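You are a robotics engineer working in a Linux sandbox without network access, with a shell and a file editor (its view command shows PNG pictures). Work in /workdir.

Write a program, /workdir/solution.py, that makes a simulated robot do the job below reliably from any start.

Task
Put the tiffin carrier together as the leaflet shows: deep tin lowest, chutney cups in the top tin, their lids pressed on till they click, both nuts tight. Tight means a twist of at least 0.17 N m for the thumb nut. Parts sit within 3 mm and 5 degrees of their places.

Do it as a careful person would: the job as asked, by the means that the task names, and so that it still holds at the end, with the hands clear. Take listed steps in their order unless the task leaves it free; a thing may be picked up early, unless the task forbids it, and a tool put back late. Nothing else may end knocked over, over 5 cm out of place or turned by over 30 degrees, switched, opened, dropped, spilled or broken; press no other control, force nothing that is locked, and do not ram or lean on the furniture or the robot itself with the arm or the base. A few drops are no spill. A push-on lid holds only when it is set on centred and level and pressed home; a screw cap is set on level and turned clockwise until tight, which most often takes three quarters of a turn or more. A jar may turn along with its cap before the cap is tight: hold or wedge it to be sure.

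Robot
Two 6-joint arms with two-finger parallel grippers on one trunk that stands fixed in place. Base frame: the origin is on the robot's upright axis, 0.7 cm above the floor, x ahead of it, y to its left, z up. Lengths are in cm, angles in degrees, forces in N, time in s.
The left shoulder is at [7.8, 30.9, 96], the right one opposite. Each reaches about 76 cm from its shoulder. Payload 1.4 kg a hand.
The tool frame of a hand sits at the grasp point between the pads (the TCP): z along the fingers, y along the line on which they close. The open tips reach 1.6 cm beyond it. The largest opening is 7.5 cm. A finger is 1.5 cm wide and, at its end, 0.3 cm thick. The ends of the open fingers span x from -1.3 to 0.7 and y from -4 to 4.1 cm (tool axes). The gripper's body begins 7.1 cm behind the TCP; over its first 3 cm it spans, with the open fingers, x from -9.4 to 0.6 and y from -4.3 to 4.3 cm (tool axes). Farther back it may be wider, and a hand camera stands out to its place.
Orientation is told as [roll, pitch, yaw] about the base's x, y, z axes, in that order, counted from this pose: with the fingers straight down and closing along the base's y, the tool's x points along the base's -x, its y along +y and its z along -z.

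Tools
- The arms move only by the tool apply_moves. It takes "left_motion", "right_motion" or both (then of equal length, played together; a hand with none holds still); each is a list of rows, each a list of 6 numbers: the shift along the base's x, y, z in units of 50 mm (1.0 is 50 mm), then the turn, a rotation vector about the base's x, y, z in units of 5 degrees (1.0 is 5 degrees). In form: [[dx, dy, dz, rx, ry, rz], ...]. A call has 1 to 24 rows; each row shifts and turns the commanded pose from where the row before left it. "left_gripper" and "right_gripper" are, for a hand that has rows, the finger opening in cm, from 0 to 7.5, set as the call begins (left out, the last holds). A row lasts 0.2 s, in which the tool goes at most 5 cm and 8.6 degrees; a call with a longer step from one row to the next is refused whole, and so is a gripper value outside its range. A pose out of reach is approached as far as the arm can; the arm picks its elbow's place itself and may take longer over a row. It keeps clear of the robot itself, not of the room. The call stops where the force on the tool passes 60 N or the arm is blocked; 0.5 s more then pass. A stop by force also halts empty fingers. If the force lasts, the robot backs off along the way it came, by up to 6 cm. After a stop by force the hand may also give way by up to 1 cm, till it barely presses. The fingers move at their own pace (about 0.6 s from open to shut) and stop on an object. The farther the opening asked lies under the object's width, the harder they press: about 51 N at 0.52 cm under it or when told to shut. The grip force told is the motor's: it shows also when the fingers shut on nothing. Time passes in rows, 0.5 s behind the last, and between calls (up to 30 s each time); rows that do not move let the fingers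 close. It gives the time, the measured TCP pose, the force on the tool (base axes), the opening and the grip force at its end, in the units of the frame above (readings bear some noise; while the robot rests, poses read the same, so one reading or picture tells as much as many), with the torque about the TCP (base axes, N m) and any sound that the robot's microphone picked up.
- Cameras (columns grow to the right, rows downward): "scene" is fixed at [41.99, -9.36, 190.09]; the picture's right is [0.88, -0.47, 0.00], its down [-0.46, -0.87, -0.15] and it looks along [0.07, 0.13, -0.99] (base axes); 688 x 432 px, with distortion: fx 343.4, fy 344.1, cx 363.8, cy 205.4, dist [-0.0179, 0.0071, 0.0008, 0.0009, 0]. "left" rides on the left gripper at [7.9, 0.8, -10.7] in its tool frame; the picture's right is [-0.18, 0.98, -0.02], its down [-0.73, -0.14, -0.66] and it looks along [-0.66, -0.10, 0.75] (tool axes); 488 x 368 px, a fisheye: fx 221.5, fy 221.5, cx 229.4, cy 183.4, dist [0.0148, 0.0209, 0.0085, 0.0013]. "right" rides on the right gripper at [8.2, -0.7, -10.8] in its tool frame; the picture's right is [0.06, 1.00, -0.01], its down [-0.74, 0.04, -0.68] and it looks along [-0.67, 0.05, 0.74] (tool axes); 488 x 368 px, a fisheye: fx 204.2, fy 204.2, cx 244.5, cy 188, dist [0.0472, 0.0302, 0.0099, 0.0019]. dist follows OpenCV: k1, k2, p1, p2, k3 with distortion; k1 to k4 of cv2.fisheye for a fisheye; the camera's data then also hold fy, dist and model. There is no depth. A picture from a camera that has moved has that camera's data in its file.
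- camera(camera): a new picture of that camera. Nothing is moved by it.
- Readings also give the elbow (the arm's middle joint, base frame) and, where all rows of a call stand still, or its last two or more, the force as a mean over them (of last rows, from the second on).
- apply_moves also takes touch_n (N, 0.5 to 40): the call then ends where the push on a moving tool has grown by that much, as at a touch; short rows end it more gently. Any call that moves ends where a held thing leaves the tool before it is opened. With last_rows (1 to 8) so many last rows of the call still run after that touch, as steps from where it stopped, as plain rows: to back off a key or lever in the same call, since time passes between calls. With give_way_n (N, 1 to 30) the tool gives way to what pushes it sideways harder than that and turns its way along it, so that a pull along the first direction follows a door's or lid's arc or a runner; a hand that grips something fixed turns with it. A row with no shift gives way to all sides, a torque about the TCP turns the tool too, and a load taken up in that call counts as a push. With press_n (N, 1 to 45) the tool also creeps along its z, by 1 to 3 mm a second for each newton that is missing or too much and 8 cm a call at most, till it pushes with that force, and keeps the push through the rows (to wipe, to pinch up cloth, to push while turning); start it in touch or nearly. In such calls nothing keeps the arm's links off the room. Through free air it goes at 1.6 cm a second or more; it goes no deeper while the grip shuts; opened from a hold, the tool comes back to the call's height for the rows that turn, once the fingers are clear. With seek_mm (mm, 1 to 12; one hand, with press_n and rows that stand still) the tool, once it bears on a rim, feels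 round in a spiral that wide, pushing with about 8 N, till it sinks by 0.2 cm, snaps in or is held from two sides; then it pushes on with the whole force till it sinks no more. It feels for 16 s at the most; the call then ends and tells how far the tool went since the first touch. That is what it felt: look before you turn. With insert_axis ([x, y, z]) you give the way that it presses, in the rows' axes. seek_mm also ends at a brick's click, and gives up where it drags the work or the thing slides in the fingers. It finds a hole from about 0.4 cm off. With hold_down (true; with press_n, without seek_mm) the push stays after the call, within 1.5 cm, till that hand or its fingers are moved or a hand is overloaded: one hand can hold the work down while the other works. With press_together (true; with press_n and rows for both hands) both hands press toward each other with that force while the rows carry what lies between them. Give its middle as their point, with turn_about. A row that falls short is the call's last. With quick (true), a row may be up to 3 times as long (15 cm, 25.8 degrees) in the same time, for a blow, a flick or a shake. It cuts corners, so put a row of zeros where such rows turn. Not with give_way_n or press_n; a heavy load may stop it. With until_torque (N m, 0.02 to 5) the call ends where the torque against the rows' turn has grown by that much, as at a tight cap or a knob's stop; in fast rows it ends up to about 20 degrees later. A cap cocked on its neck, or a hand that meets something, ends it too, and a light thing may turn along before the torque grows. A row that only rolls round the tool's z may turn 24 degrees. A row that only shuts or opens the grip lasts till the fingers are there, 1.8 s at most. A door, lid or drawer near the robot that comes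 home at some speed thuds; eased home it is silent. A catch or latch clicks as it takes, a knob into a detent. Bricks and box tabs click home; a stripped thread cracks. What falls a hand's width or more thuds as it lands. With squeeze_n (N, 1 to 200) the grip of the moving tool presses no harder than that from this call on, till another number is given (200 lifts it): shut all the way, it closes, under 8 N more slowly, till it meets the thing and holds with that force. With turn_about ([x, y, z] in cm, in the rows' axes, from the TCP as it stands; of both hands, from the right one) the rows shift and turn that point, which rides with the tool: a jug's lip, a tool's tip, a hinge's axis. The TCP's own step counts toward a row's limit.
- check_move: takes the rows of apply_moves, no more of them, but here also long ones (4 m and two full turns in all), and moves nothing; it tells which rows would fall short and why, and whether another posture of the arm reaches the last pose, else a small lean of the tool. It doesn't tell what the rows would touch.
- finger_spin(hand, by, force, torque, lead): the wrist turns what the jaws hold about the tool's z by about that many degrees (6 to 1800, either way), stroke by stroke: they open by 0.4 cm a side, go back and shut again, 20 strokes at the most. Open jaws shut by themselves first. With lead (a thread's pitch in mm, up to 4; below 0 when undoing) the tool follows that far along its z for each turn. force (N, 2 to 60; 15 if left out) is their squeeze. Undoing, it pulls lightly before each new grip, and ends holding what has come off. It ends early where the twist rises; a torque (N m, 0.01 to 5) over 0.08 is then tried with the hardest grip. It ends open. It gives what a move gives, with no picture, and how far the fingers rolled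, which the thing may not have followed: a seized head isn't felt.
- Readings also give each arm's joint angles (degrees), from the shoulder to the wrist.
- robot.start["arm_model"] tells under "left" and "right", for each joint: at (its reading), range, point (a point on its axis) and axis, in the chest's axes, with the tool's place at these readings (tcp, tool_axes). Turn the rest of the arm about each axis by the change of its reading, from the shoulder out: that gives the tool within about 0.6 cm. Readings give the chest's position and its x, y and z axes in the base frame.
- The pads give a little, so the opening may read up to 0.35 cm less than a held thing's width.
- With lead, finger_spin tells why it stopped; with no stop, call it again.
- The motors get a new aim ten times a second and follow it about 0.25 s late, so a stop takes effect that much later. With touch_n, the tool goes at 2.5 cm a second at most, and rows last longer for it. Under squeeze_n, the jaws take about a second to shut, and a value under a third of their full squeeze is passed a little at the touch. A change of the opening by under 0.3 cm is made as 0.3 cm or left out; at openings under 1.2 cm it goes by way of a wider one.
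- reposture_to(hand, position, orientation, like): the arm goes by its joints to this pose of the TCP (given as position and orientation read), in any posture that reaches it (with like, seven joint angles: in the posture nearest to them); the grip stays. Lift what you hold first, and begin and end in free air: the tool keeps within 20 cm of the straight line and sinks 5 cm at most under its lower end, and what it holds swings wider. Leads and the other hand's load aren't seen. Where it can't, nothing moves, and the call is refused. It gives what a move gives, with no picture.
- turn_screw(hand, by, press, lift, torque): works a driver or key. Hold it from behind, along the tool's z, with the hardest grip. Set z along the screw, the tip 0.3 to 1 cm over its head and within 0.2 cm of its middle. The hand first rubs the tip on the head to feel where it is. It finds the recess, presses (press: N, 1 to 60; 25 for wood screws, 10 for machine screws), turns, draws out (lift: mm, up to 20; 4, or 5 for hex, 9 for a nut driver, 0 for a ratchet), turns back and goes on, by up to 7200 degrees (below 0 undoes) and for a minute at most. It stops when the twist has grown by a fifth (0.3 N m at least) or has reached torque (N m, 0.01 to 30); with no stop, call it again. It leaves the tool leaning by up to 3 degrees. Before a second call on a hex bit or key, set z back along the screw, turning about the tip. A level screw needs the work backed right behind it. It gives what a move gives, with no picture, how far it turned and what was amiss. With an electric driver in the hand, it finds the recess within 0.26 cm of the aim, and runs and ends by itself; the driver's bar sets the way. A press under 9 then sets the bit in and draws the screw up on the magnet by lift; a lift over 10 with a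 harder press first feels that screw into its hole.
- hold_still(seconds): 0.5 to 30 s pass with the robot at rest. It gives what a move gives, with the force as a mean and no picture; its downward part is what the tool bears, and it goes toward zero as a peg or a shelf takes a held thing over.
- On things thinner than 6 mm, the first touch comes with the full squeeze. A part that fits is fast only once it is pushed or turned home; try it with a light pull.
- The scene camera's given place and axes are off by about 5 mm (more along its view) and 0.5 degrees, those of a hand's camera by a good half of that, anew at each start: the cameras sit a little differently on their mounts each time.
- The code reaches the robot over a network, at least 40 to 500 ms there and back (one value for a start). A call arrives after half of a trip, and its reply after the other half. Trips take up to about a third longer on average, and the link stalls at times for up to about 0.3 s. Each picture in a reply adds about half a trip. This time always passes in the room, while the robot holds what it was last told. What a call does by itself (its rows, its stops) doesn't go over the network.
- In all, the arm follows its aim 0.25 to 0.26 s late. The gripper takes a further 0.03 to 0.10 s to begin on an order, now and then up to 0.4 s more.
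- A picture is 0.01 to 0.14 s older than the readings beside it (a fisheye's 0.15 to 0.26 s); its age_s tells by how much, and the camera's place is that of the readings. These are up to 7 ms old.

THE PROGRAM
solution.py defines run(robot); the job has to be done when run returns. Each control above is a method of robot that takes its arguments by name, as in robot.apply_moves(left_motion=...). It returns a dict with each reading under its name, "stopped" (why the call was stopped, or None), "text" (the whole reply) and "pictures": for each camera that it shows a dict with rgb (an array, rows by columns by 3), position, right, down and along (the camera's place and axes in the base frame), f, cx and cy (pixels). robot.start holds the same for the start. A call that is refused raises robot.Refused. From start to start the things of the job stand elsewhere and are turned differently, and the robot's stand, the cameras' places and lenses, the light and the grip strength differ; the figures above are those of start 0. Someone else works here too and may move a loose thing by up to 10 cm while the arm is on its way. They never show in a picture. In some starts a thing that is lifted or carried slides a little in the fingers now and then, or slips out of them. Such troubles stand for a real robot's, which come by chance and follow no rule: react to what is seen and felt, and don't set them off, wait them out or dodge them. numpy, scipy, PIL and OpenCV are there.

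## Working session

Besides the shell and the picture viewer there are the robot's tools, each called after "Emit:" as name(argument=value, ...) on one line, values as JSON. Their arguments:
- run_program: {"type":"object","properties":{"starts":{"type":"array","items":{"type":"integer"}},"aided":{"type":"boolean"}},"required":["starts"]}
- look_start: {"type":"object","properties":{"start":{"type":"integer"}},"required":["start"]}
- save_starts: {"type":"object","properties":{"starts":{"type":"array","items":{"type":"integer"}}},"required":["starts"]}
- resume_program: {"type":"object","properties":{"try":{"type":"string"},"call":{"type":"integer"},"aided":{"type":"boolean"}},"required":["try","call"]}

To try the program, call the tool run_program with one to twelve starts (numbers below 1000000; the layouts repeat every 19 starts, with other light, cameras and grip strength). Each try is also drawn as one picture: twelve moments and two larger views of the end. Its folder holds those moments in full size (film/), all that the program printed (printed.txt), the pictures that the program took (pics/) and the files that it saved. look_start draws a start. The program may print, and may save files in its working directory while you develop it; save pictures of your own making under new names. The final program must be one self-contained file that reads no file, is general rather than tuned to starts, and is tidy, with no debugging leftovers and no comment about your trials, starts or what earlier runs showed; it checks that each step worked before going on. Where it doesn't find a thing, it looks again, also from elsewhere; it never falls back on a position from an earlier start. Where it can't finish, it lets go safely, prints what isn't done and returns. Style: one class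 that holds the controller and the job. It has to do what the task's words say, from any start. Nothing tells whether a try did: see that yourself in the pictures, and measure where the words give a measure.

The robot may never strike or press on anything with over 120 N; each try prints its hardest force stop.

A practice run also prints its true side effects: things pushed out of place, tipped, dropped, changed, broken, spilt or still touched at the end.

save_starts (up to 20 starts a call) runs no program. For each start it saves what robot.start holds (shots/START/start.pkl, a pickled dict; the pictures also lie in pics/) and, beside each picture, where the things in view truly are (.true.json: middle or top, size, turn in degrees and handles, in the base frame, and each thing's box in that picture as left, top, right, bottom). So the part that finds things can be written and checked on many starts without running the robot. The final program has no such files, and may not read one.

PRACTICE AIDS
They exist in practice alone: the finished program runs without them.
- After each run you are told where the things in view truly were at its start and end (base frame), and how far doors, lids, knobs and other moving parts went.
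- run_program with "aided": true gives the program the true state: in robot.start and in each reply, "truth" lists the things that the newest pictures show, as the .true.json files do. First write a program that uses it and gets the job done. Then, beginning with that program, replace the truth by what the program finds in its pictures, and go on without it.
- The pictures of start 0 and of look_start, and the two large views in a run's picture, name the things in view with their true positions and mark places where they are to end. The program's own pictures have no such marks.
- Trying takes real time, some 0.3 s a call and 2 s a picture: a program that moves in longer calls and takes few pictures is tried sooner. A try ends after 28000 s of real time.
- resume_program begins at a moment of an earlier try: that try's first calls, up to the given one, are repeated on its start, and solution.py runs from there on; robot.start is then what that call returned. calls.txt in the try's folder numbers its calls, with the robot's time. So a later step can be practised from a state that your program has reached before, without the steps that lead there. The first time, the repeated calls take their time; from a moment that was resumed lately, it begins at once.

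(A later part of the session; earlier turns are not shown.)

```bash
cd /workdir; cat src/h_handle.py src/i_press.py src/j_screw.py; cat dev/tail.py dev/xb.py
```

```text
    # ------------------------------------------------------------ picking up and putting down

    def rest_level(self, part):
        """Takes a part that seems nearly level to be so; one that leans on a board's edge leans more."""
        place = self.where(part)
        if slant(place) < (2.5 if RADIUS[part.kind] > 5 else 6):
            self.assume(part, None, level(place[:3, 3], bearing(place[:3, 0])), spreads(9, 9, 0.3, 90))

    def approach(self, part, goals, rise):
        """Brings a hand over a part and looks at it there, anew if it has been moved. Returns the plan."""
        for _ in range(4):
            self.rest_level(part)
            place = self.where(part)
            plan = self.choose_grasp(part, place, goals, rise)
            if plan is None:
                return None
            self.park(self.other(plan.arm))
            self.set_fingers(plan.arm, plan.grasp.opening)
            self.travel(plan.arm, shifted(place @ plan.grasp.tool, 6 * way_out(place @ plan.grasp.tool)))
            if not self.follow(part, self.look([plan.arm], but=part), SLID if part is self.frame else STIRRED):
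                self.find_again(part)
            elif norm(gap(place, self.where(part)) * [1, 1, 1, 8, 8, 8]) < 1.2:
                return plan
        raise Trouble(f'the {part.kind} is not where it seemed to be')

    def pick(self, part, plan):
        """Takes up the part under the hand, and finds how it sits in the fingers."""
        arm = plan.arm

        def sink(height, within):
            tool = self.where(part) @ plan.grasp.tool
            return self.lower(arm, shifted(tool, height * way_out(tool)), 0, [FINGERTIP], within, way=way_out(tool))

        sink(3, 0.5)
        self.follow(part, self.look([arm], but=part), SLID[:2] if part is self.frame else STIRRED[:2])
        self.rest_level(part)
        if sink(1.2, 0.25) < -0.45 or sink(0, 0.15) < -0.45:
            raise Trouble(f'the fingers do not get down around the {part.kind}')
        width, squeeze = GRIPS[part.kind]
        self.set_fingers(arm, 0, squeeze)
        if abs(arm.width - width * self.scale) > 0.25 + 0.1 * width:
            raise Trouble(f'the fingers missed the {part.kind}')
        part.home = self.where(part)
        self.attach(part, arm)
        arm.load = part
        self.glide(arm, shifted(self.where(arm), 4 * UP), rest=1)
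        self.loosen(part, spreads(0.15, 0.1, 1.5, 2))
        self.follow(part, self.look([arm]), STIRRED)

    def check_load(self, arm, views):
        if self.follow(arm.load, views, STIRRED) is False:
            raise Trouble(f'the {arm.load.kind} is not seen in the {arm.name} hand')

    def holding_pose(self, arm, place, above=0.0):
        """The tool's pose that puts the load at or above a place."""
        return shifted(place @ inverse(arm.load.local), above * UP)

    def choose_goal(self, arm, goals, rise):
        """The goal that suits the load best as it now sits in the fingers."""
        obstacles = self.obstacles([arm.load])
        costs = [self.ease(arm, self.holding_pose(arm, goal), arm.width + RELEASE, obstacles, rise, 0.1) for goal in goals]
        return goals[np.argmin(costs)] if min(costs) < math.inf else None

    def release(self, arm, parent):
        """Lets go of the load where it rests, and draws the fingers up from it."""
        part = arm.load
        self.relax(arm)
        self.attach(part, parent)
        arm.load = None
        self.set_fingers(arm, max(1.3, arm.width + RELEASE))
        self.glide(arm, shifted(self.where(arm), 3.5 * way_out(self.where(arm))), 0.6, rest=1)
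        self.loosen(part, spreads(0.12, 0.25, 1.5, 1))

    def set_down(self, arm, place):
        """Puts the load on the table or on a board."""
        part = arm.load
        self.travel(arm, self.holding_pose(arm, place, 4))
        self.check_load(arm, self.look([arm]))
        self.lower(arm, self.holding_pose(arm, place), 1.5, [part.local[:3, 3]], 0.3)
        self.release(arm, None)
        self.follow(part, self.look([arm], but=part), STIRRED)
        self.rest_level(part)

    # ------------------------------------------------------------ fitting parts on

    def check_carrier(self, views):
        if not self.follow(self.frame, views, SLID):
            raise Trouble('the carrier is not where it was')

    def check_both(self, arm):
        """Looks at the load and at the carrier with both hands' cameras."""
        views = self.look([arm, self.other(arm)])
        self.check_load(arm, views)
        self.check_carrier(views)

    def seat_error(self, part, seat):
        """How far the part's worst point is from its seat on the carrier: sideways and upward."""
        marks = self.scale * MARKS[part.kind]
        errors = carry(inverse(self.where(self.frame)) @ self.where(part), marks) - carry(seat, marks)
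        return norm(errors[:, :2]).max(), errors[:, 2].max()

    def insert(self, arm, seat, entry, hover, within):
        """Lowers the load to its seat on the carrier, through the opening that it meets `entry` above the seat.
        Wherever it catches on the way it is lifted, looked at again and tried anew."""
        part = arm.load

        def above(height):
            return self.holding_pose(arm, self.where(self.frame) @ seat, height)

        def spots():
            return carry(part.local, self.scale * MARKS[part.kind])

        self.travel(arm, above(hover))
        self.watch(self.other(arm), carry(above(entry), spots()), [above(hover), above(entry), above(0)])
        self.check_both(arm)
        catch = entry
        for attempt in range(14):
            if catch == entry:
                self.lower(arm, above(entry + 1.1), 0, spots(), 0.2)
                self.check_both(arm)
            aside = 0.04 * math.sqrt(max(0, attempt - 1)) * heading(137.5 * attempt)
            if self.lower(arm, shifted(above(catch), aside), min(2.4, catch + 0.15), spots(), within) > 2.3:
                self.lower(arm, above(0), 0.15, spots(), 0.3, guided=entry)
            views = self.look(self.arms)
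            self.check_carrier(views)
            self.follow(part, views, STIRRED if RADIUS[part.kind] > 5 else STIRRED[:2])
            across, up = self.seat_error(part, seat)
            if across < 0.3 and up < min(0.35, 0.6 * entry):
                return
            catch = up if across < 0.3 and up < entry - 0.9 else entry
            self.glide(arm, shifted(self.where(arm), (catch + (2.4 if catch == entry else 1.7) - up) * UP), 0.5)
        raise Trouble(f'the {part.kind} does not go into its place')

    # ------------------------------------------------------------ small parts

    def set_on(self, arm, seat, entry, hover, beyond):
        """Lowers a small load to its seat on the carrier, lined up from `entry` above it."""
        part = arm.load

        def above(height):
            return self.holding_pose(arm, self.where(self.frame) @ seat, height)

        self.travel(arm, above(hover))
        self.watch(self.other(arm), carry(self.where(self.frame) @ seat, [HEIGHT[part.kind] * UP + 1.3 * UP]),
                   [above(hover), above(0)])
        self.check_both(arm)
        self.lower(arm, above(entry + 1.3), 0, [part.local[:3, 3]], 0.15)
        self.check_both(arm)
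        return entry - self.lower(arm, above(entry), entry + beyond, [part.local[:3, 3]], 0.07)

    def plan_press(self, lid):
        """The arm, and its tool's pose on the lid, that press hardest for a given lead of the command."""
        top, obstacles = carry(self.where(lid), self.scale * HEIGHT[lid.kind] * UP), self.obstacles([lid])
        best = Record(cost=math.inf)
        for arm, aside, tilt in itertools.product(self.arms, range(-45, 46, 15), range(0, 55, 3)):
            tool = hand_pose(top, bearing(top - arm.foot) + aside, tilt)
            tool = tool @ pose([-min(FINGER_BACK, 0.1 + tilt / 15), 0, -FINGERTIP[2]])
            cost = 0.3 * self.ease(arm, tool, 0, obstacles, 3)
            if cost < best.cost:
                cost += strain(lead(arm, joint_angles(arm, tool)[0], -30 * UP, top)) * 8
                if cost < best.cost:
                    best = Record(cost=cost, arm=arm, tool=shifted(tool, -self.where(lid)[:3, 3]))
        if best.cost == math.inf:
            raise Trouble('no hand reaches a cup lid to press it')
        return best.arm, best.tool

    def press(self, lid):
        """Presses a lid with shut fingertips, ever harder, and tells whether it clicked."""
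        arm, offset = self.plan_press(lid)

        def above(height):
            return shifted(offset, self.where(lid)[:3, 3] + height * UP)

        self.park(self.other(arm))
        self.set_fingers(arm, 0)
        self.travel(arm, above(3))
        self.check_carrier(self.look([arm]))
        self.lower(arm, above(0.2), 0.25, [FINGERTIP], 0.15)
        base, angles, aims, clicks = arm.reading, arm.angles, [], []
        for force in np.arange(2.5, 48, 2.5):
            step = lead(arm, angles, -force * UP, carry(base, FINGERTIP))
            slid = norm((carry(arm.reading, FINGERTIP) - carry(base, FINGERTIP))[:2])
            if any(clicks[:-1]) or strain(step) > 1 or slid > 1.5:
                break
            aims.append(advanced(base, step))
            clicks.append(any(sound in self.send(arm, aims[-1:], 1.0).get('heard', '') for sound in ('snap',)))
        self.send(arm, aims[::-1] + [base, shifted(base, 4 * UP)], 2.5, rest=1)
        self.loosen(lid, spreads(0.05, 0.15, 1, 0))
        return any(clicks)

    # ------------------------------------------------------------ turning the nuts

    def plan_stroke(self, arm, nut, screens):
        """The tool's poses, counted from the nut's place, along the widest clockwise stroke."""
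        centre, obstacles = self.where(nut)[:3, 3], self.obstacles([nut])
        tip = centre + (self.scale * HEIGHT['nut'] - 0.85) * UP
        points, best, best_worth = self.surface(arm, NUT_OPENING, 1.2), [], 0
        for tilt in TILTS:
            stroke = []
            for azimuth in bearing(centre - arm.foot) + np.arange(90, -91, -6):
                tool = tip_pose(tip, azimuth, tilt)
                free = (self.ease(arm, tool, NUT_OPENING, obstacles, 0) < 4 and self.spare(arm, tool) > 5
                        and self.clearance(carry(tool, points), screens, HAND_GAP) >= HAND_GAP)
                stroke = stroke + [shifted(tool, -centre)] if free else []
                worth = min(len(stroke), 24) - tilt / 8
                if worth > best_worth:
                    best, best_worth = stroke[-24:], worth
        return best

    def hold_carrier(self, arm, nut):
        """Takes the carrier by the rod across from the nut, as far as can be from the hand that will turn it."""
        turner, frame, obstacles = self.other(arm), self.where(self.frame), self.surroundings(arm)[:-2]
        screens = [obstacle(shifted(tool, self.where(nut)[:3, 3]), hand_tubes(NUT_OPENING, turner.mount))
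                   for tool in self.plan_stroke(turner, nut, [])[::3]]
        best = None
        for z, aside, tilt in itertools.product((3.0, 7.4, 11.5), range(-80, 81, 10), (45, 55, 65, 75, 85)):
            rod = carry(frame, self.scale * np.array([-math.copysign(SPAN, nut.local[0, 3]), 0, z]))
            tool = hand_pose(rod, bearing(rod - arm.foot) + aside, tilt) @ pose([0, 0, -0.8])
            if min(self.spare(arm, tool), self.spare(arm, tool @ pose(-4 * UP))) > 5:
                points = carry(tool, self.surface(arm, 1.5))
                room = self.clearance(points, obstacles, 1)
                cost = 1 / (room + 0.01) + np.mean([20 / (self.clearance(points, [each], 10) + 0.1) for each in screens])
                if room > 0.2 and (best is None or cost < best[0]):
                    best = cost, inverse(frame) @ tool
        if best is None:
            raise Trouble('no hand can hold the carrier')
        self.set_fingers(arm, 1.5)
        self.travel(arm, frame @ best[1] @ pose(-4 * UP))
        for back in (2.0, 1.0, 0.0):
            if back:
                self.check_carrier(self.look([arm]))
            self.home_in(arm, self.where(self.frame) @ best[1] @ pose(-back * UP))
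        self.set_fingers(arm, 0, 25)
        if arm.width < 0.25:
            raise Trouble('the fingers missed the rod')
        self.check_carrier(self.look([arm]))


# ================================================================= development only
import pickle, time, os, traceback
np.set_printoptions(precision=2, suppress=True, linewidth=170)
KIND = {'tiffin frame': 'frame', 'deep tiffin tin': 'deep tin', 'shallow tiffin tin': 'shallow tin', 'top tiffin tin': 'top tin',
        'tiffin lid': 'tiffin lid', 'tiffin handle': 'handle', 'chutney cup': 'cup', 'cup lid': 'cup lid', 'thumb nut': 'nut'}


class Proxy:
    def __init__(s, robot):
        s._r = robot; s.start = robot.start; s.Refused = getattr(robot, 'Refused', Exception); s.log = [('start', {}, robot.start)]; s.truth = robot.start.get('truth')

    def __getattr__(s, name):
        def call(**kw):
            rep = getattr(s._r, name)(**kw)
            s.log.append((name, kw, {**rep, 'pictures': {c: {**p, 'rgb': None} for c, p in rep.get('pictures', {}).items()}}))
            odd = [l for l in rep['text'].split('\n') if not l.startswith(('left', 'right', 'chest', 'time_s', 'truth', 'stops so far'))] if name != 'camera' else []
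            if odd or rep.get('stopped'): print('[%d]  !!' % (len(s.log) - 1), rep.get('stopped'), ' | '.join(odd)[:400])
            if 'truth' in rep: s.truth = rep['truth']
            return rep
        return call


def overlay(self, view, sc=2):
    im = cv2.resize(view.rgb, None, fx=sc, fy=sc, interpolation=cv2.INTER_CUBIC)
    for k, f in getattr(view, 'fits', {}).items():
        if not f: continue
        for p, a in zip(f.pixels, f.agreement):
            c = tuple(np.round((p + .5) * sc - .5).astype(int).tolist())
            cv2.circle(im, c, 1, (0, 0, 255) if a > .4 else (255, 0, 0), -1)
        c = np.round(f.pixels.mean(0) * sc).astype(int).tolist()
        cv2.putText(im, '%.2f/%d' % (f.share, f.surprise), tuple(c), 0, .45, (255, 0, 255), 1)
    e = cv2.morphologyEx(np.isfinite(view.depth).astype(np.uint8), cv2.MORPH_GRADIENT, np.ones((2, 2)))
    im[cv2.resize(e, None, fx=sc, fy=sc, interpolation=cv2.INTER_NEAREST) > 0] = (255, 255, 0)
    return im


class Dev(TiffinAssembler):
    save_overlays = True; stage = None

    def say(self, *a):
        print('[%d]' % (len(self.robot.log) - 1), *a)

    def take_picture(self, arm=None):
        v = TiffinAssembler.take_picture(self, arm); v.i = len(self.robot.log) - 1; v.fits = {}
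        self.flush(); self.pending = getattr(self, 'pending', []) + [v]
        return v

    def flush(self, keep=12):
        p = getattr(self, 'pending', [])
        while len(p) > keep:
            v = p.pop(0)
            if self.save_overlays: cv2.imwrite('ov_%04d.jpg' % v.i, overlay(self, v)[..., ::-1], [1, 85])

    def match(self, view, part):
        f = TiffinAssembler.match(self, view, part)
        if hasattr(view, 'fits'):
            o = view.fits.get(part.key)
            if not o or (f and f.share > o.share): view.fits[part.key] = f
        return f

    def study(self, views, parts):
        r = TiffinAssembler.study(self, views, parts); self.shares = getattr(self, 'shares', []) + ['%.2f/%d' % r]
        return r

    def follow(self, part, views, slacks):
        self.shares = []; a = self.where(part); r = TiffinAssembler.follow(self, part, views, slacks); e = gap(a, self.where(part))
        self.say('    follow', part.kind, *self.shares, 'moved', e[:3], (e[3:] / DEG).round(1), '' if r else 'HIDDEN' if r is None else 'FAILED')
        return r

    def checkpoint(self, name):
        self.send(self.left, [], rest=1)
        state = {k: v for k, v in vars(self).items() if k not in ('robot', 'pending')}
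        pickle.dump(state, open('cp_%s.pkl' % name, 'wb')); self.say('CHECKPOINT', name)

    def lower(self, arm, touch, depth, spots, within, **k):
        n = len(self.robot.log); r = TiffinAssembler.lower(self, arm, touch, depth, spots, within, **k)
        self.say('    lower %.2f of %.2f in %d calls' % (r, depth, len(self.robot.log) - n), 'miss', (carry(self.where(arm), spots) - carry(touch, spots))[:, :2].ravel(), 'lag', gap(arm.aim, arm.reading)[:3])
        return r

    def seat_error(self, part, seat):
        r = TiffinAssembler.seat_error(self, part, seat); self.say('  seat error', part.kind, np.array(r), 'z/s %.2f' % ((inverse(self.where(self.frame)) @ self.where(part))[2, 3] / self.scale)); self.report([part, self.frame]); return r

    def set_fingers(self, arm, opening, *a, **k):
        TiffinAssembler.set_fingers(self, arm, opening, *a, **k)
        if opening == 0: self.say('  shut', arm.width, arm.grip)

    def choose_grasp(self, part, *a, **k):
        t = time.time(); p = TiffinAssembler.choose_grasp(self, part, *a, **k)
        self.say('plan', part.kind, p and '%s cost %.1f tilt %d' % (p.arm.name, p.cost, 180 - slant(p.grasp.tool)), '%.1fs' % (time.time() - t)); return p

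    def from_truth(self):
        for t in self.robot.truth:
            if t['name'] not in KIND: continue
            k = KIND[t['name']]
            z = t['centre'][2] - HEIGHT[k] / 2
            small = k in ('cup', 'cup lid', 'nut')
            p = self.add_part(k, level([*t['centre'][:2], z], t['yaw']), spreads(.3, .3, 5 if small or t['tilt'] else .15 if k == 'frame' else 1, 0 if small else 2))
            if k == 'frame': self.frame = p

    def find_again(self, part):
        self.take_picture()
        others = [self.where(p)[:3, 3] for p in self.parts if p.kind == part.kind and p is not part]
        ts = [t for t in self.robot.truth if KIND.get(t['name']) == part.kind]
        t = max(ts, key=lambda t: min([norm(o[:2] - t['centre'][:2]) for o in others] + [99]))
        self.say('FIND AGAIN by truth', part.kind, self.where(part)[:3, 3], t)
        self.put(part, None, level([*t['centre'][:2], t['centre'][2] - HEIGHT[part.kind] / 2], t['yaw']), spreads(.3, .3, 3, 2))

    def find(self, kind):
        return [p for p in self.parts if p.kind == kind]

    def report(self, parts=None):
        for p in (parts or self.parts) if self.robot.truth else ():
            T = self.where(p); c = carry(T, [0, 0, HEIGHT[p.kind] * self.scale / 2])
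            ts = [t for t in self.robot.truth if KIND.get(t['name']) == p.kind]
            if not ts: continue
            t = min(ts, key=lambda t: norm(c - t['centre']))
            self.say('%-11s' % p.kind, 'true', t['centre'], t['yaw'], t['tilt'], 'err', c - t['centre'], 'yaw %.1f tilt %.1f' % (wrapped(bearing(T[:3, 0]) - t['yaw'], 180), slant(T)))


def main(robot, body):
    """prints go to out.txt, only a short tail is shown"""
    import io, contextlib
    r = Proxy(robot); buf = io.StringIO(); t = time.time()
    with contextlib.redirect_stdout(buf):
        if robot.start['time_s'] > 1:
            import glob
            def off(f): return sum(norm(a.reading[:3, 3] - r.start[a.name + '_position']) for a in pickle.load(open(f, 'rb'))['arms'])
            f = min(sorted(glob.glob('/workdir/runs/*/cp_*.pkl'))[-60:], key=off)
            d = Dev.__new__(Dev); vars(d).update(pickle.load(open(f, 'rb'))); d.robot = r; d.stage = f.split('cp_')[1][:-4]; d.say('resumed', f, off(f))
            for a in d.arms: d.read_arm(a, r.start)
        else: d = Dev(r)
        try: body(d)
        except Exception: traceback.print_exc(file=buf)
        d.flush(0); d.say('real %.0f s, cpu %.0f s' % (time.time() - t, time.process_time()))
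    open('out.txt', 'w').write(buf.getvalue()); print(buf.getvalue()[-150:])
    pickle.dump(r.log, open('log.pkl', 'wb'))


def start(d):
    d.from_truth(); d.table = d.where(d.frame)[2, 3]
    for a in d.arms: d.fit_fingers(d.take_picture(a))
    views = d.survey_views()
    d.study(views, d.parts); d.study(views, d.parts); d.map_ground(views); d.report(); d.say('scale', d.scale)
    cv2.imwrite('wood.png', (128 + 127 * d.wood[::-1, ::-1]).astype(np.uint8))


def fetch(d, part, seats, rise):
    plan = d.approach(part, [d.where(d.frame) @ s for s in seats], rise)
    d.pick(part, plan); d.report([part])
    goal = d.choose_goal(plan.arm, [d.where(d.frame) @ s for s in seats], rise)
    return plan.arm, inverse(d.where(d.frame)) @ goal


def thread(d, kind):
    part = d.find(kind)[0]; s = d.scale; z = STACK[kind]
    arm, seat = fetch(d, part, [level([0, 0, z * s], y) for y in (0, 180)], 17.5 - z)
    d.insert(arm, seat, (16 - z - MARKS[kind][0, 2] + .2) * s, (16 - z) * s + 2.2, .07)
    d.release(arm, d.frame); inspect(d, arm, part, seat)
    d.checkpoint(kind.replace(' ', ''))


def inspect(d, arm, part, seat):
    d.glide(arm, d.within_reach(arm, shifted(d.where(arm), 3 * UP)), 1.5)
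    views = d.look(d.arms); d.check_carrier(views); d.follow(part, views, STIRRED); d.seat_error(part, seat)
```

```bash
cd /workdir; cat dev/x8.py dev/x12.py dev/x13.py dev/x15.py; cat dev/cp.py dev/tr.py dev/show.py dev/t17.py dev/ed.py dev/mont.py
```

```text
def start(d):
    d.from_truth(); d.table = d.where(d.frame)[2, 3]
    for a in d.arms: d.fit_fingers(d.take_picture(a))
    views = d.survey_views()
    d.study(views, d.parts); d.study(views, d.parts); d.map_ground(views); d.report(); d.say('scale', d.scale)
    cv2.imwrite('wood.png', (128 + 127 * d.wood[::-1, ::-1]).astype(np.uint8))


def fetch(d, part, seats, rise):
    plan = d.approach(part, [d.where(d.frame) @ s for s in seats], rise)
    d.pick(part, plan); d.report([part])
    goal = d.choose_goal(plan.arm, [d.where(d.frame) @ s for s in seats], rise)
    return plan.arm, inverse(d.where(d.frame)) @ goal


def thread(d, kind):
    part = d.find(kind)[0]; s = d.scale; z = STACK[kind]
    arm, seat = fetch(d, part, [level([0, 0, z * s], y) for y in (0, 180)], 17.5 - z)
    d.insert(arm, seat, (16 - z - MARKS[kind][0, 2] + .2) * s, (16 - z) * s + 2.2, .07)
    d.release(arm, d.frame); d.check_carrier(d.look(d.arms)); d.seat_error(part, seat)
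    d.checkpoint(kind.replace(' ', ''))


def body(d):
    start(d)
    for kind in TINS: thread(d, kind)
    for kind in ('tiffin lid', 'handle'): thread(d, kind)


def run(robot):
    main(robot, body)


def start(d):
    d.from_truth(); d.table = d.where(d.frame)[2, 3]
    for a in d.arms: d.fit_fingers(d.take_picture(a))
    views = d.survey_views()
    d.study(views, d.parts); d.study(views, d.parts); d.map_ground(views); d.report(); d.say('scale', d.scale)
    cv2.imwrite('wood.png', (128 + 127 * d.wood[::-1, ::-1]).astype(np.uint8))


def fetch(d, part, seats, rise):
    plan = d.approach(part, [d.where(d.frame) @ s for s in seats], rise)
    d.pick(part, plan); d.report([part])
    goal = d.choose_goal(plan.arm, [d.where(d.frame) @ s for s in seats], rise)
    return plan.arm, inverse(d.where(d.frame)) @ goal


def thread(d, kind):
    part = d.find(kind)[0]; s = d.scale; z = STACK[kind]
    arm, seat = fetch(d, part, [level([0, 0, z * s], y) for y in (0, 180)], 17.5 - z)
    d.insert(arm, seat, (16 - z - MARKS[kind][0, 2] + .2) * s, (16 - z) * s + 2.2, .07)
    d.release(arm, d.frame); inspect(d, arm, part, seat)
    d.checkpoint(kind.replace(' ', ''))


def inspect(d, arm, part, seat):
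    d.glide(arm, d.within_reach(arm, shifted(d.where(arm), 3 * UP)), 1.5)
    views = d.look(d.arms); d.check_carrier(views); d.follow(part, views, STIRRED); d.seat_error(part, seat)


def nuts(d):
    arm = d.right; nut = arm.load
    d.release(arm, d.frame); d.say('open', arm.width)
    d.check_carrier(d.look(d.arms)); d.report([nut, d.frame])
    d.park(arm)
    d.hold_carrier(d.left, nut); d.report([nut, d.frame]); d.take_picture()
    d.say('holder', d.where(d.left)[:3, 3], d.left.angles, d.left.force)
    for HG in (0.1, 2, 4, 6):
        globals()['HAND_GAP'] = HG
        stroke = d.plan_stroke(arm, nut, d.surroundings(arm)[-2:]); d.say('stroke', HG, len(stroke), stroke and 180 - slant(stroke[0]))
    globals()['HAND_GAP'] = 4
    stroke = d.plan_stroke(arm, nut, d.surroundings(arm)[-2:])
    at = lambda k, up=0: shifted(stroke[k], d.where(nut)[:3, 3] + up * UP)
    d.set_fingers(arm, NUT_OPENING)
    mid = len(stroke) // 2
    d.travel(arm, d.within_reach(arm, at(mid, 3)))
    d.checkpoint('holding')
    views = d.look(d.arms); d.check_carrier(views); d.follow(nut, views, STIRRED)
    d.home_in(arm, at(mid, 1.2), .2); d.home_in(arm, at(mid), .2)
    for ks in (range(mid, -1, -1), range(mid, len(stroke))):
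        aims = [arm.aim] + [d.reading_for(arm, at(k)) for k in ks]
        rows = [list(np.r_[gap(a, b)[:3], gap(a, b)[3:] / DEG] / 5) for a, b in zip(aims, aims[1:])]
        d.say(d.robot.check_move(right_motion=rows))
    d.send(arm, [d.reading_for(arm, at(k, .15)) for k in range(mid, -1, -1)])
    for n in range(30):
        views = d.look([arm]); d.check_carrier(views); d.follow(nut, views, [spreads(.01, .04, .1, 0)]); d.report([nut, d.frame])
        d.home_in(arm, at(0))
        d.set_fingers(arm, 0, 20); m0 = arm.moment
        rep = d.send(arm, [d.reading_for(arm, at(k, -.3)) for k in range(1, len(stroke))], until_torque=.2)
        e = gap(at(-1), d.where(arm))
        d.say('STROKE', n, 'z/s %.2f' % (nut.local[2, 3] / d.scale), 'off', e[:3], (e[3:] / DEG).round(1), 'M', m0, arm.moment, 'F', arm.force, arm.width, 'holder', d.left.force)
        k = int(np.argmin([norm(gap(at(k), d.where(arm))[3:]) for k in range(len(stroke))]))
        if rep['stopped']:
            d.say(rep['text']); r0 = arm.reading
            d.take_picture(arm); d.report([nut, d.frame]); d.say('after rest', gap(r0, arm.reading), arm.moment)
            d.checkpoint('tight')
            break
        d.relax(arm); d.set_fingers(arm, NUT_OPENING)
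        d.send(arm, [d.reading_for(arm, at(k, .15)) for k in range(k, -1, -1)])


def press(d, arm, lid):
    top = carry(d.where(lid), HEIGHT['cup lid'] * d.scale * UP); obstacles = d.obstacles([lid]); best = None
    for az in range(0, 360, 10):
        for tilt in TILTS:
            tool = hand_pose(top, az, tilt) @ pose([-min(FINGER_BACK, 0.1 + tilt / 15), 0, -1.55])
            c = (tilt / 20) ** 2 + d.ease(arm, shifted(tool, -.3 * UP), 0, [o for o in obstacles], 4) if d.spare(arm, tool) > 4 else 99
            if best is None or c < best[0]: best = c, tool, tilt
    d.say('press pose', best[0], best[2]); tool = best[1]
    d.set_fingers(arm, 0); d.travel(arm, shifted(tool, 3 * UP)); d.check_carrier(d.look(d.arms))
    tool = shifted(tool, carry(d.where(lid), HEIGHT['cup lid'] * d.scale * UP) - top)
    d.lower(arm, shifted(tool, .2 * UP), .4, [FINGERTIP], .12)
    base = arm.aim; t0 = d.where(arm); fix = np.zeros(6)
    for force in list(range(4, 45, 4)) + [30, 20, 10, 0]:
        rep = d.send(arm, [advanced(base, d.lead_for(arm, -force * UP, carry(arm.reading, FINGERTIP)) + fix)], 1.0)
        e = gap(t0, d.where(arm)); tip = carry(d.where(arm), FINGERTIP) - carry(t0, FINGERTIP)
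        d.say('force', force, arm.force, 'tip', tip, 'turn', (e[3:] / DEG).round(1), 'lag', gap(arm.aim, arm.reading)[:3])
        fix[:2] -= tip[:2]; fix[3:] -= .8 * e[3:]
    d.glide(arm, shifted(d.where(arm), 5 * UP), .6, rest=1); d.loosen(lid, spreads(.1, .4, 3, 0))
    views = d.look(d.arms); d.check_carrier(views)


def cups(d):
    top = d.find('top tin')[0]; s = d.scale
    places = sorted(seat_places(), key=lambda p: carry(d.where(top), p)[0]); cups = d.find('cup')
    d.say('seats', carry(d.where(top), places))
    for place, cup in zip(places, cups):
        arm, seat = fetch(d, cup, [top.local @ level(s * (place + TIN.floor * UP), y) for y in range(0, 360, 15)], 6.5)
        d.say('left', d.set_on(arm, seat, .55, 6.3, -.03))
        d.release(arm, d.frame); inspect(d, arm, cup, seat)
    d.checkpoint('cups')


def lids(d):
    s = d.scale
    for k, (cup, lid) in enumerate(zip(d.find('cup'), d.find('cup lid'))):
      try:
        arm, seat = fetch(d, lid, [level(carry(cup.local, s * (HEIGHT['cup'] - .17) * UP), y) for y in range(0, 360, 15)], 4)
        d.say('left', d.set_on(arm, seat, .35, 3.9, .3))
        d.release(arm, d.frame); inspect(d, arm, lid, seat); d.report([cup])
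        d.checkpoint('lid%d' % k)
        press(d, arm, lid); d.seat_error(lid, seat); d.report([cup])
      except AttributeError: d.say('NO PLAN')


def body(d):
    if d.stage == 'toptin': cups(d); lids(d)
    if d.stage == 'nut': nuts(d)


def run(robot):
    main(robot, body)


def start(d):
    d.from_truth(); d.table = d.where(d.frame)[2, 3]
    for a in d.arms: d.fit_fingers(d.take_picture(a))
    views = d.survey_views()
    d.study(views, d.parts); d.study(views, d.parts); d.map_ground(views); d.report(); d.say('scale', d.scale)
    cv2.imwrite('wood.png', (128 + 127 * d.wood[::-1, ::-1]).astype(np.uint8))


def fetch(d, part, seats, rise):
    plan = d.approach(part, [d.where(d.frame) @ s for s in seats], rise)
    d.pick(part, plan); d.report([part])
    goal = d.choose_goal(plan.arm, [d.where(d.frame) @ s for s in seats], rise)
    return plan.arm, inverse(d.where(d.frame)) @ goal


def thread(d, kind):
    part = d.find(kind)[0]; s = d.scale; z = STACK[kind]
    arm, seat = fetch(d, part, [level([0, 0, z * s], y) for y in (0, 180)], 17.5 - z)
    d.insert(arm, seat, (16 - z - MARKS[kind][0, 2] + .2) * s, (16 - z) * s + 2.2, .07)
    d.release(arm, d.frame); inspect(d, arm, part, seat)
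    d.checkpoint(kind.replace(' ', ''))


def inspect(d, arm, part, seat):
    d.glide(arm, d.within_reach(arm, shifted(d.where(arm), 3 * UP)), 1.5)
    views = d.look(d.arms); d.check_carrier(views); d.follow(part, views, STIRRED); d.seat_error(part, seat)


def nuts(d):
    arm = d.right; nut = [n for n in d.find('nut') if n.parent][0]
    for n, kw, rep in pickle.load(open('/workdir/runs/021_start10/log.pkl', 'rb'))[31:]:
        if n == 'apply_moves':
            for row in kw.get('right_motion', []): arm.aim = advanced(arm.aim, np.array(row) * [5, 5, 5, 5 * DEG, 5 * DEG, 5 * DEG])
    d.say('lag', gap(arm.aim, arm.reading))
    stroke = d.plan_stroke(arm, nut, [])
    centre = np.array([56.0, -7.6, 89.1 - .65])
    at = lambda k, up=0: shifted(stroke[k], centre + up * UP)
    d.home_in(arm, at(0))
    for n, squeeze in enumerate((20, 20, 20, 20, 30, 200)):
        d.home_in(arm, at(0), .2)
        d.set_fingers(arm, 0, squeeze); m0 = arm.moment
        if n < 3:
            rep = d.send(arm, [d.reading_for(arm, at(k, -.1)) for k in range(1, len(stroke))], until_torque=.15)
            e = gap(at(-1), d.where(arm))
            d.say('STROKE', n, 'off', e[:3], (e[3:] / DEG).round(1), 'M', m0, arm.moment, 'F', arm.force, arm.width, 'holder', d.left.force)
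            if rep['stopped']:
                r0 = arm.reading; d.send(arm, [], rest=3); d.say('after rest', gap(r0, arm.reading), arm.moment)
        else:
            for k in range(1, 7):
                d.send(arm, [d.reading_for(arm, at(k, -.1))]); e = gap(at(k), d.where(arm))
                d.say('step', k, 'off', e[:3], (e[3:] / DEG).round(1), 'M', arm.moment, 'F', arm.force, arm.width, 'holder', d.left.force)
        d.take_picture(arm); d.report([nut, d.frame])
        k = int(np.argmin([norm(gap(at(k), d.where(arm))[3:]) for k in range(len(stroke))]))
        d.relax(arm); d.set_fingers(arm, NUT_OPENING)
        d.send(arm, [d.reading_for(arm, at(k, .15)) for k in range(k, -1, -1)]); d.say('lag', gap(arm.aim, arm.reading) * [1, 1, 1, 57, 57, 57])


def press(d, arm, lid):
    top = carry(d.where(lid), HEIGHT['cup lid'] * d.scale * UP); obstacles = d.obstacles([lid]); best = None
    for az in range(0, 360, 10):
        for tilt in TILTS:
            tool = hand_pose(top, az, tilt) @ pose([-min(FINGER_BACK, 0.1 + tilt / 15), 0, -1.55])
            c = (tilt / 20) ** 2 + d.ease(arm, shifted(tool, -.3 * UP), 0, [o for o in obstacles], 4) if d.spare(arm, tool) > 4 else 99
            if best is None or c < best[0]: best = c, tool, tilt
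    d.say('press pose', best[0], best[2]); tool = best[1]
    d.set_fingers(arm, 0); d.travel(arm, shifted(tool, 3 * UP)); d.check_carrier(d.look(d.arms))
    tool = shifted(tool, carry(d.where(lid), HEIGHT['cup lid'] * d.scale * UP) - top)
    d.lower(arm, shifted(tool, .2 * UP), .4, [FINGERTIP], .12)
    base = arm.aim; t0 = d.where(arm); fix = np.zeros(6)
    for force in list(range(4, 45, 4)) + [30, 20, 10, 0]:
        rep = d.send(arm, [advanced(base, d.lead_for(arm, -force * UP, carry(arm.reading, FINGERTIP)) + fix)], 1.0)
        e = gap(t0, d.where(arm)); tip = carry(d.where(arm), FINGERTIP) - carry(t0, FINGERTIP)
        d.say('force', force, arm.force, 'tip', tip, 'turn', (e[3:] / DEG).round(1), 'lag', gap(arm.aim, arm.reading)[:3])
        fix[:2] -= tip[:2]; fix[3:] -= .8 * e[3:]
    d.glide(arm, shifted(d.where(arm), 5 * UP), .6, rest=1); d.loosen(lid, spreads(.1, .4, 3, 0))
    views = d.look(d.arms); d.check_carrier(views)


def cups(d):
    top = d.find('top tin')[0]; s = d.scale
    places = sorted(seat_places(), key=lambda p: carry(d.where(top), p)[0]); cups = d.find('cup')
    d.say('seats', carry(d.where(top), places))
    for place, cup in zip(places, cups):
        arm, seat = fetch(d, cup, [top.local @ level(s * (place + TIN.floor * UP), y) for y in range(0, 360, 15)], 6.5)
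        d.say('left', d.set_on(arm, seat, .55, 6.3, -.03))
        d.release(arm, d.frame); inspect(d, arm, cup, seat)
    d.checkpoint('cups')


def lids(d):
    s = d.scale
    for k, (cup, lid) in enumerate(zip(d.find('cup'), d.find('cup lid'))):
      try:
        arm, seat = fetch(d, lid, [level(carry(cup.local, s * (HEIGHT['cup'] - .17) * UP), y) for y in np.arange(0, 360, 7.5)], 4)
        d.say('left', d.set_on(arm, seat, .35, 3.9, .3))
        d.release(arm, d.frame); inspect(d, arm, lid, seat); d.report([cup])
        d.checkpoint('lid%d' % k)
        press(d, arm, lid); d.seat_error(lid, seat); d.report([cup])
      except AttributeError: d.say('NO PLAN')


def body(d):
    if d.stage == 'toptin': cups(d); lids(d)
    if d.stage == 'cups': lids(d)
    if d.stage == 'holding': nuts(d)


def run(robot):
    main(robot, body)


def start(d):
    d.from_truth(); d.table = d.where(d.frame)[2, 3]
    for a in d.arms: d.fit_fingers(d.take_picture(a))
    views = d.survey_views()
    d.study(views, d.parts); d.study(views, d.parts); d.map_ground(views); d.report(); d.say('scale', d.scale)
    cv2.imwrite('wood.png', (128 + 127 * d.wood[::-1, ::-1]).astype(np.uint8))


def fetch(d, part, seats, rise):
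    plan = d.approach(part, [d.where(d.frame) @ s for s in seats], rise)
    d.pick(part, plan); d.report([part])
    goal = d.choose_goal(plan.arm, [d.where(d.frame) @ s for s in seats], rise)
    return plan.arm, inverse(d.where(d.frame)) @ goal


def thread(d, kind):
    part = d.find(kind)[0]; s = d.scale; z = STACK[kind]
    arm, seat = fetch(d, part, [level([0, 0, z * s], y) for y in (0, 180)], 17.5 - z)
    d.insert(arm, seat, (16 - z - MARKS[kind][0, 2] + .2) * s, (16 - z) * s + 2.2, .07)
    d.release(arm, d.frame); inspect(d, arm, part, seat)
    d.checkpoint(kind.replace(' ', ''))


def inspect(d, arm, part, seat):
    d.glide(arm, d.within_reach(arm, shifted(d.where(arm), 3 * UP)), 1.5)
    views = d.look(d.arms); d.check_carrier(views); d.follow(part, views, STIRRED); d.seat_error(part, seat)


def body(d):
    start(d); s = d.scale
    near = lambda p: norm(d.where(p)[:2, 3] - d.right.foot[:2]) + 3 * max(0, slant(d.where(p)) - 4)
    d.check_carrier = lambda v: 0
    for cup, lid in list(zip(sorted(d.find('cup'), key=near), sorted(d.find('cup lid'), key=near)))[:2]:
        goals = lambda: [level(carry(d.where(cup), s * 2.58 * UP), y) for y in range(0, 360, 15)]
        plan = d.approach(lid, goals(), 4); d.pick(lid, plan); arm = plan.arm
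        seat = inverse(d.where(cup)) @ d.choose_goal(arm, goals(), 4); above = lambda h: d.holding_pose(arm, d.where(cup) @ seat, h)
        d.travel(arm, above(4)); v = d.look([arm], but=cup); d.check_load(arm, v); d.follow(cup, v, STIRRED)
        d.lower(arm, above(.7), .6, [lid.local[:3, 3]], .07); d.release(arm, None); d.follow(lid, d.look([arm], but=lid), STIRRED); d.report([lid, cup])
        n = len(d.robot.log); ok = d.press(lid)
        d.say('PRESS', ok, [('%.0f' % r[arm.name + '_ft_force'][2]) + ('!' if r.get('heard') else '') for _, _, r in d.robot.log[n:] if r.get(arm.name + '_ft_force', [0, 0, 0])[2] > 4])
        d.follow(lid, d.look([arm], but=lid), STIRRED); d.report([lid, cup])


def run(robot):
    main(robot, body)
from lib import *
class R: log=[0]; truth=None
def load(f):
    d = Dev.__new__(Dev); vars(d).update(pickle.load(open('/workdir/runs/'+f+'.pkl','rb'))); d.robot=R; return d
import pickle,sys
L=pickle.load(open(f'/workdir/runs/{sys.argv[1]}/log.pkl','rb')); names=sys.argv[2].split(','); a=int(sys.argv[3]) if sys.argv[3:] else 0; b=int(sys.argv[4]) if sys.argv[4:] else 99999
last=None
for i,(n,kw,rep) in enumerate(L):
    if n=='camera' and a<=i<=b:
        o=' | '.join('%s %s y%d t%d'%(t['name'][-6:],t['centre'],t['yaw'],t['tilt']) for t in rep['truth'] if any(k in t['name'] for k in names) and t['centre'][2]>80)
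        if o!=last: print(i,o)
        last=o
import pickle,numpy as np,sys
np.set_printoptions(precision=2,suppress=True,linewidth=170)
run,arm,a,b=sys.argv[1],sys.argv[2],int(sys.argv[3]),int(sys.argv[4])
L=pickle.load(open(f'/workdir/runs/{run}/log.pkl','rb'))
p=np.array(L[0][2][arm+'_position'])
for i,(n,kw,rep) in enumerate(L[:b+1]):
    if arm+'_motion' in kw: p=p+np.array(kw[arm+'_motion'])[:,:3].sum(0)*5
    if i>=a:
        if n=='camera':
            for c,q in rep['pictures'].items(): print(i,'camera',c,q['position'],q.get('age_s'))
        else: print(i,rep['time_s'],np.array(rep[arm+'_position']),'lag',np.array(rep[arm+'_position'])-p,np.array(rep[arm+'_orientation']),np.array(rep[arm+'_ft_force']),np.array(rep[arm+'_moment']),rep[arm+'_width'])
from lib import *
import glob,json,sys
class Fake:
    def __init__(s,k):
        s.start=pickle.load(open(f'/workdir/shots/{k}/start.pkl','rb')); s.truth=json.load(open(glob.glob(f'/workdir/shots/{k}/pics/*scene*.true.json')[0]))['things']; s.log=[0]
if __name__=='__main__':
  for k in range(19):
    d=Dev(Fake(k)); d.from_truth(); out=[]; t=time.time(); F=d.where(d.frame); d.table=F[2,3]
    for kind,z in (('deep tin',.95),('shallow tin',6.2),('top tin',9.7)):
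        part=d.find(kind)[0]; part.local=F@level([0,0,z])
    for kind,z in (('cup',10.4),('cup lid',12.9)):
        for seat,part in zip(seat_places(),d.find(kind)):
            p=d.choose_grasp(part,d.where(part),[F@level(seat+z*UP,y) for y in range(0,360,15)],17.5-z)
            out.append(p and '%s%.1f/%d'%(p.arm.name[0],p.cost,180-slant(p.grasp.tool)))
            part.local=F@level(seat+z*UP)
    for kind,z in (('tiffin lid',14.4),('handle',15.2)):
        if not d.find(kind): continue
        part=d.find(kind)[0]
        p=d.choose_grasp(part,d.where(part),[F@level([0,0,z],y) for y in (0,180)],17.5-z)
        out.append(p and '%s%.1f/%d'%(p.arm.name[0],p.cost,180-slant(p.grasp.tool)))
        part.local=F@level([0,0,z])
    for x,part in zip((SPAN,-SPAN),d.find('nut')):
        p=d.choose_grasp(part,d.where(part),[F@level([x,0,15.9],y) for y in range(0,360,15)],3)
        out.append(p and '%s%.1f/%d'%(p.arm.name[0],p.cost,180-slant(p.grasp.tool)))
    print(k,F[:2,3].round(),*out,round(time.time()-t,1))
def sub(path, old, new, count=1):
    path='/workdir/'+path; s=open(path).read()
    assert s.count(old)>=1, (path, old)
    open(path,'w').write(s.replace(old,new) if count==0 else s.replace(old,new,count))
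def between(path, a, b, new):
    path='/workdir/'+path; s=open(path).read(); i=s.index(a); j=s.index(b,i+1) if b else len(s)
    open(path,'w').write(s[:i]+new+s[j:])
import sys
from PIL import Image
def mont(files, out, cols=2, scale=1.5, crop=None):
    ims=[Image.open(f).convert('RGB') for f in files]
    if crop: ims=[i.crop(crop) for i in ims]
    ims=[i.resize((int(i.width*scale),int(i.height*scale)),Image.BICUBIC) for i in ims]
    w=max(i.width for i in ims);h=max(i.height for i in ims)
    W=Image.new('RGB',(w*cols,h*((len(ims)+cols-1)//cols)))
    for k,i in enumerate(ims): W.paste(i,(w*(k%cols),h*(k//cols)))
    W.save(out)
if __name__=='__main__':
    out,cols,scale=sys.argv[1],int(sys.argv[2]),float(sys.argv[3])
    a=sys.argv[4:];crop=None
    if ',' in a[0]: crop=tuple(map(int,a[0].split(',')));a=a[1:]
    mont(a,out,cols,scale,crop)
```

```bash
cd /workdir; ls shots/0/pics runs | head -120; cat shots/3/pics/*scene*.true.json | head -c 3500; ls runs/026_start1/pics | head -40; du -sh runs
```

```text
runs:
003_start2
004_start2
005_start0
005_start10
005_start7
006_start0
007_start1
008_start0
008_start2
008_start5
010_start12
010_start15
010_start2
010_start5
011_start10
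011_start17
011_start4
012_start10
013_start10
014_start10
015_start10
016_start10
017_start10
018_start10
019_start10
020_start10
021_start10
022_start10
023_start10
024_start10
025_start10
026_start1
026_start11
026_start12
026_start2
026_start3
026_start5
026_start6
026_start9

shots/0/pics:
000_left.json
000_left.png
000_left.true.json
000_right.json
000_right.png
000_right.true.json
000_scene.json
000_scene.png
000_scene.true.json
{"time_s": 0.0, "things": [{"name": "tiffin frame", "centre": [52.5, 3.6, 81.6], "size": [15.9, 11.6, 15.9], "yaw": -75.0, "tilt": 0, "foot_top_z": [73.6, 89.5], "box": [293, 176, 356, 221]}, {"name": "deep tiffin tin", "centre": [42.5, 24.5, 77.3], "size": [15.4, 11.6, 5.6], "yaw": 19.0, "tilt": 0, "foot_top_z": [74.5, 80.0], "box": [217, 215, 269, 274]}, {"name": "shallow tiffin tin", "centre": [58.5, 44.6, 76.4], "size": [15.4, 11.6, 3.8], "yaw": -5.0, "tilt": 0, "foot_top_z": [74.5, 78.3], "box": [132, 157, 184, 218]}, {"name": "top tiffin tin", "centre": [57.2, 26.1, 77.0], "size": [15.4, 11.6, 5.0], "yaw": -36.0, "tilt": 0, "foot_top_z": [74.5, 79.5], "box": [207, 158, 258, 212]}, {"name": "tiffin lid", "centre": [36.4, 39.3, 75.7], "size": [15.4, 11.5, 2.5], "yaw": 154.0, "tilt": 0, "foot_top_z": [74.5, 77.0], "box": [162, 246, 210, 305]}, {"name": "tiffin handle", "centre": [66.8, -15.7, 76.9], "size": [15.8, 2.0, 4.9], "yaw": 104.0, "tilt": 0, "foot_top_z": [74.5, 79.4], "box": [367, 124, 425, 150]}, {"name": "chutney cup", "centre": [70.5, -29.0, 75.2], "size": [3.8, 3.8, 3.1], "yaw": 10.0, "tilt": 0, "foot_top_z": [73.6, 76.7], "box": [437, 108, 455, 126]}, {"name": "chutney cup", "centre": [60.4, -8.4, 76.0], "size": [3.8, 3.8, 3.1], "yaw": 175.0, "tilt": 0, "foot_top_z": [74.5, 77.6], "box": [363, 153, 379, 171]}, {"name": "chutney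 cup", "centre": [57.0, -32.9, 75.2], "size": [3.8, 3.8, 3.1], "yaw": -165.0, "tilt": 0, "foot_top_z": [73.6, 76.7], "box": [459, 159, 477, 176]}, {"name": "cup lid", "centre": [40.6, -8.5, 74.1], "size": [4.3, 4.3, 0.9], "yaw": -172.0, "tilt": 0, "foot_top_z": [73.6, 74.5], "box": [369, 233, 387, 249]}, {"name": "cup lid", "centre": [55.8, -19.2, 74.9], "size": [4.3, 4.3, 0.9], "yaw": 21.0, "tilt": 0, "foot_top_z": [74.5, 75.4], "box": [406, 168, 423, 186]}, {"name": "cup lid", "centre": [50.0, -12.2, 74.9], "size": [4.3, 4.3, 0.9], "yaw": 109.0, "tilt": 0, "foot_top_z": [74.5, 75.4], "box": [380, 194, 398, 211]}, {"name": "thumb nut", "centre": [51.2, -30.6, 74.3], "size": [2.5, 2.5, 1.3], "yaw": -144.0, "tilt": 0, "foot_top_z": [73.6, 75.0], "box": [456, 186, 466, 196]}, {"name": "thumb nut", "centre": [43.1, -1.9, 74.3], "size": [2.5, 2.5, 1.3], "yaw": 6.0, "tilt": 0, "foot_top_z": [73.6, 75.0], "box": [346, 228, 356, 238]}, {"name": "tin board", "centre": [48.2, 32.7, 74.1], "size": [30.6, 30.6, 0.9], "yaw": -81.0, "tilt": 0, "foot_top_z": [73.6, 74.5], "box": [145, 154, 285, 300]}]}000_left.json
000_left.png
000_right.json
000_right.png
000_scene.json
000_scene.png
001_left.json
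001_left.png
002_right.json
002_right.png
009_scene.json
009_scene.png
012_left.json
012_left.png
016_left.json
016_left.png
019_left.json
019_left.png
023_left.json
023_left.png
028_right.json
028_right.png
031_right.json
031_right.png
035_right.json
035_right.png
038_right.json
038_right.png
045_right.json
045_right.png
056_right.json
056_right.png
072_right.json
072_right.png
076_right.json
076_right.png
100_right.json
100_right.png
105_right.json
105_right.png
693M	runs
```

```bash
cd /workdir/dev; python mont.py /tmp/m.png 2 1.4 ../shots/{1,3,7,14}/pics/*scene.png
```

```text
(no output)
```

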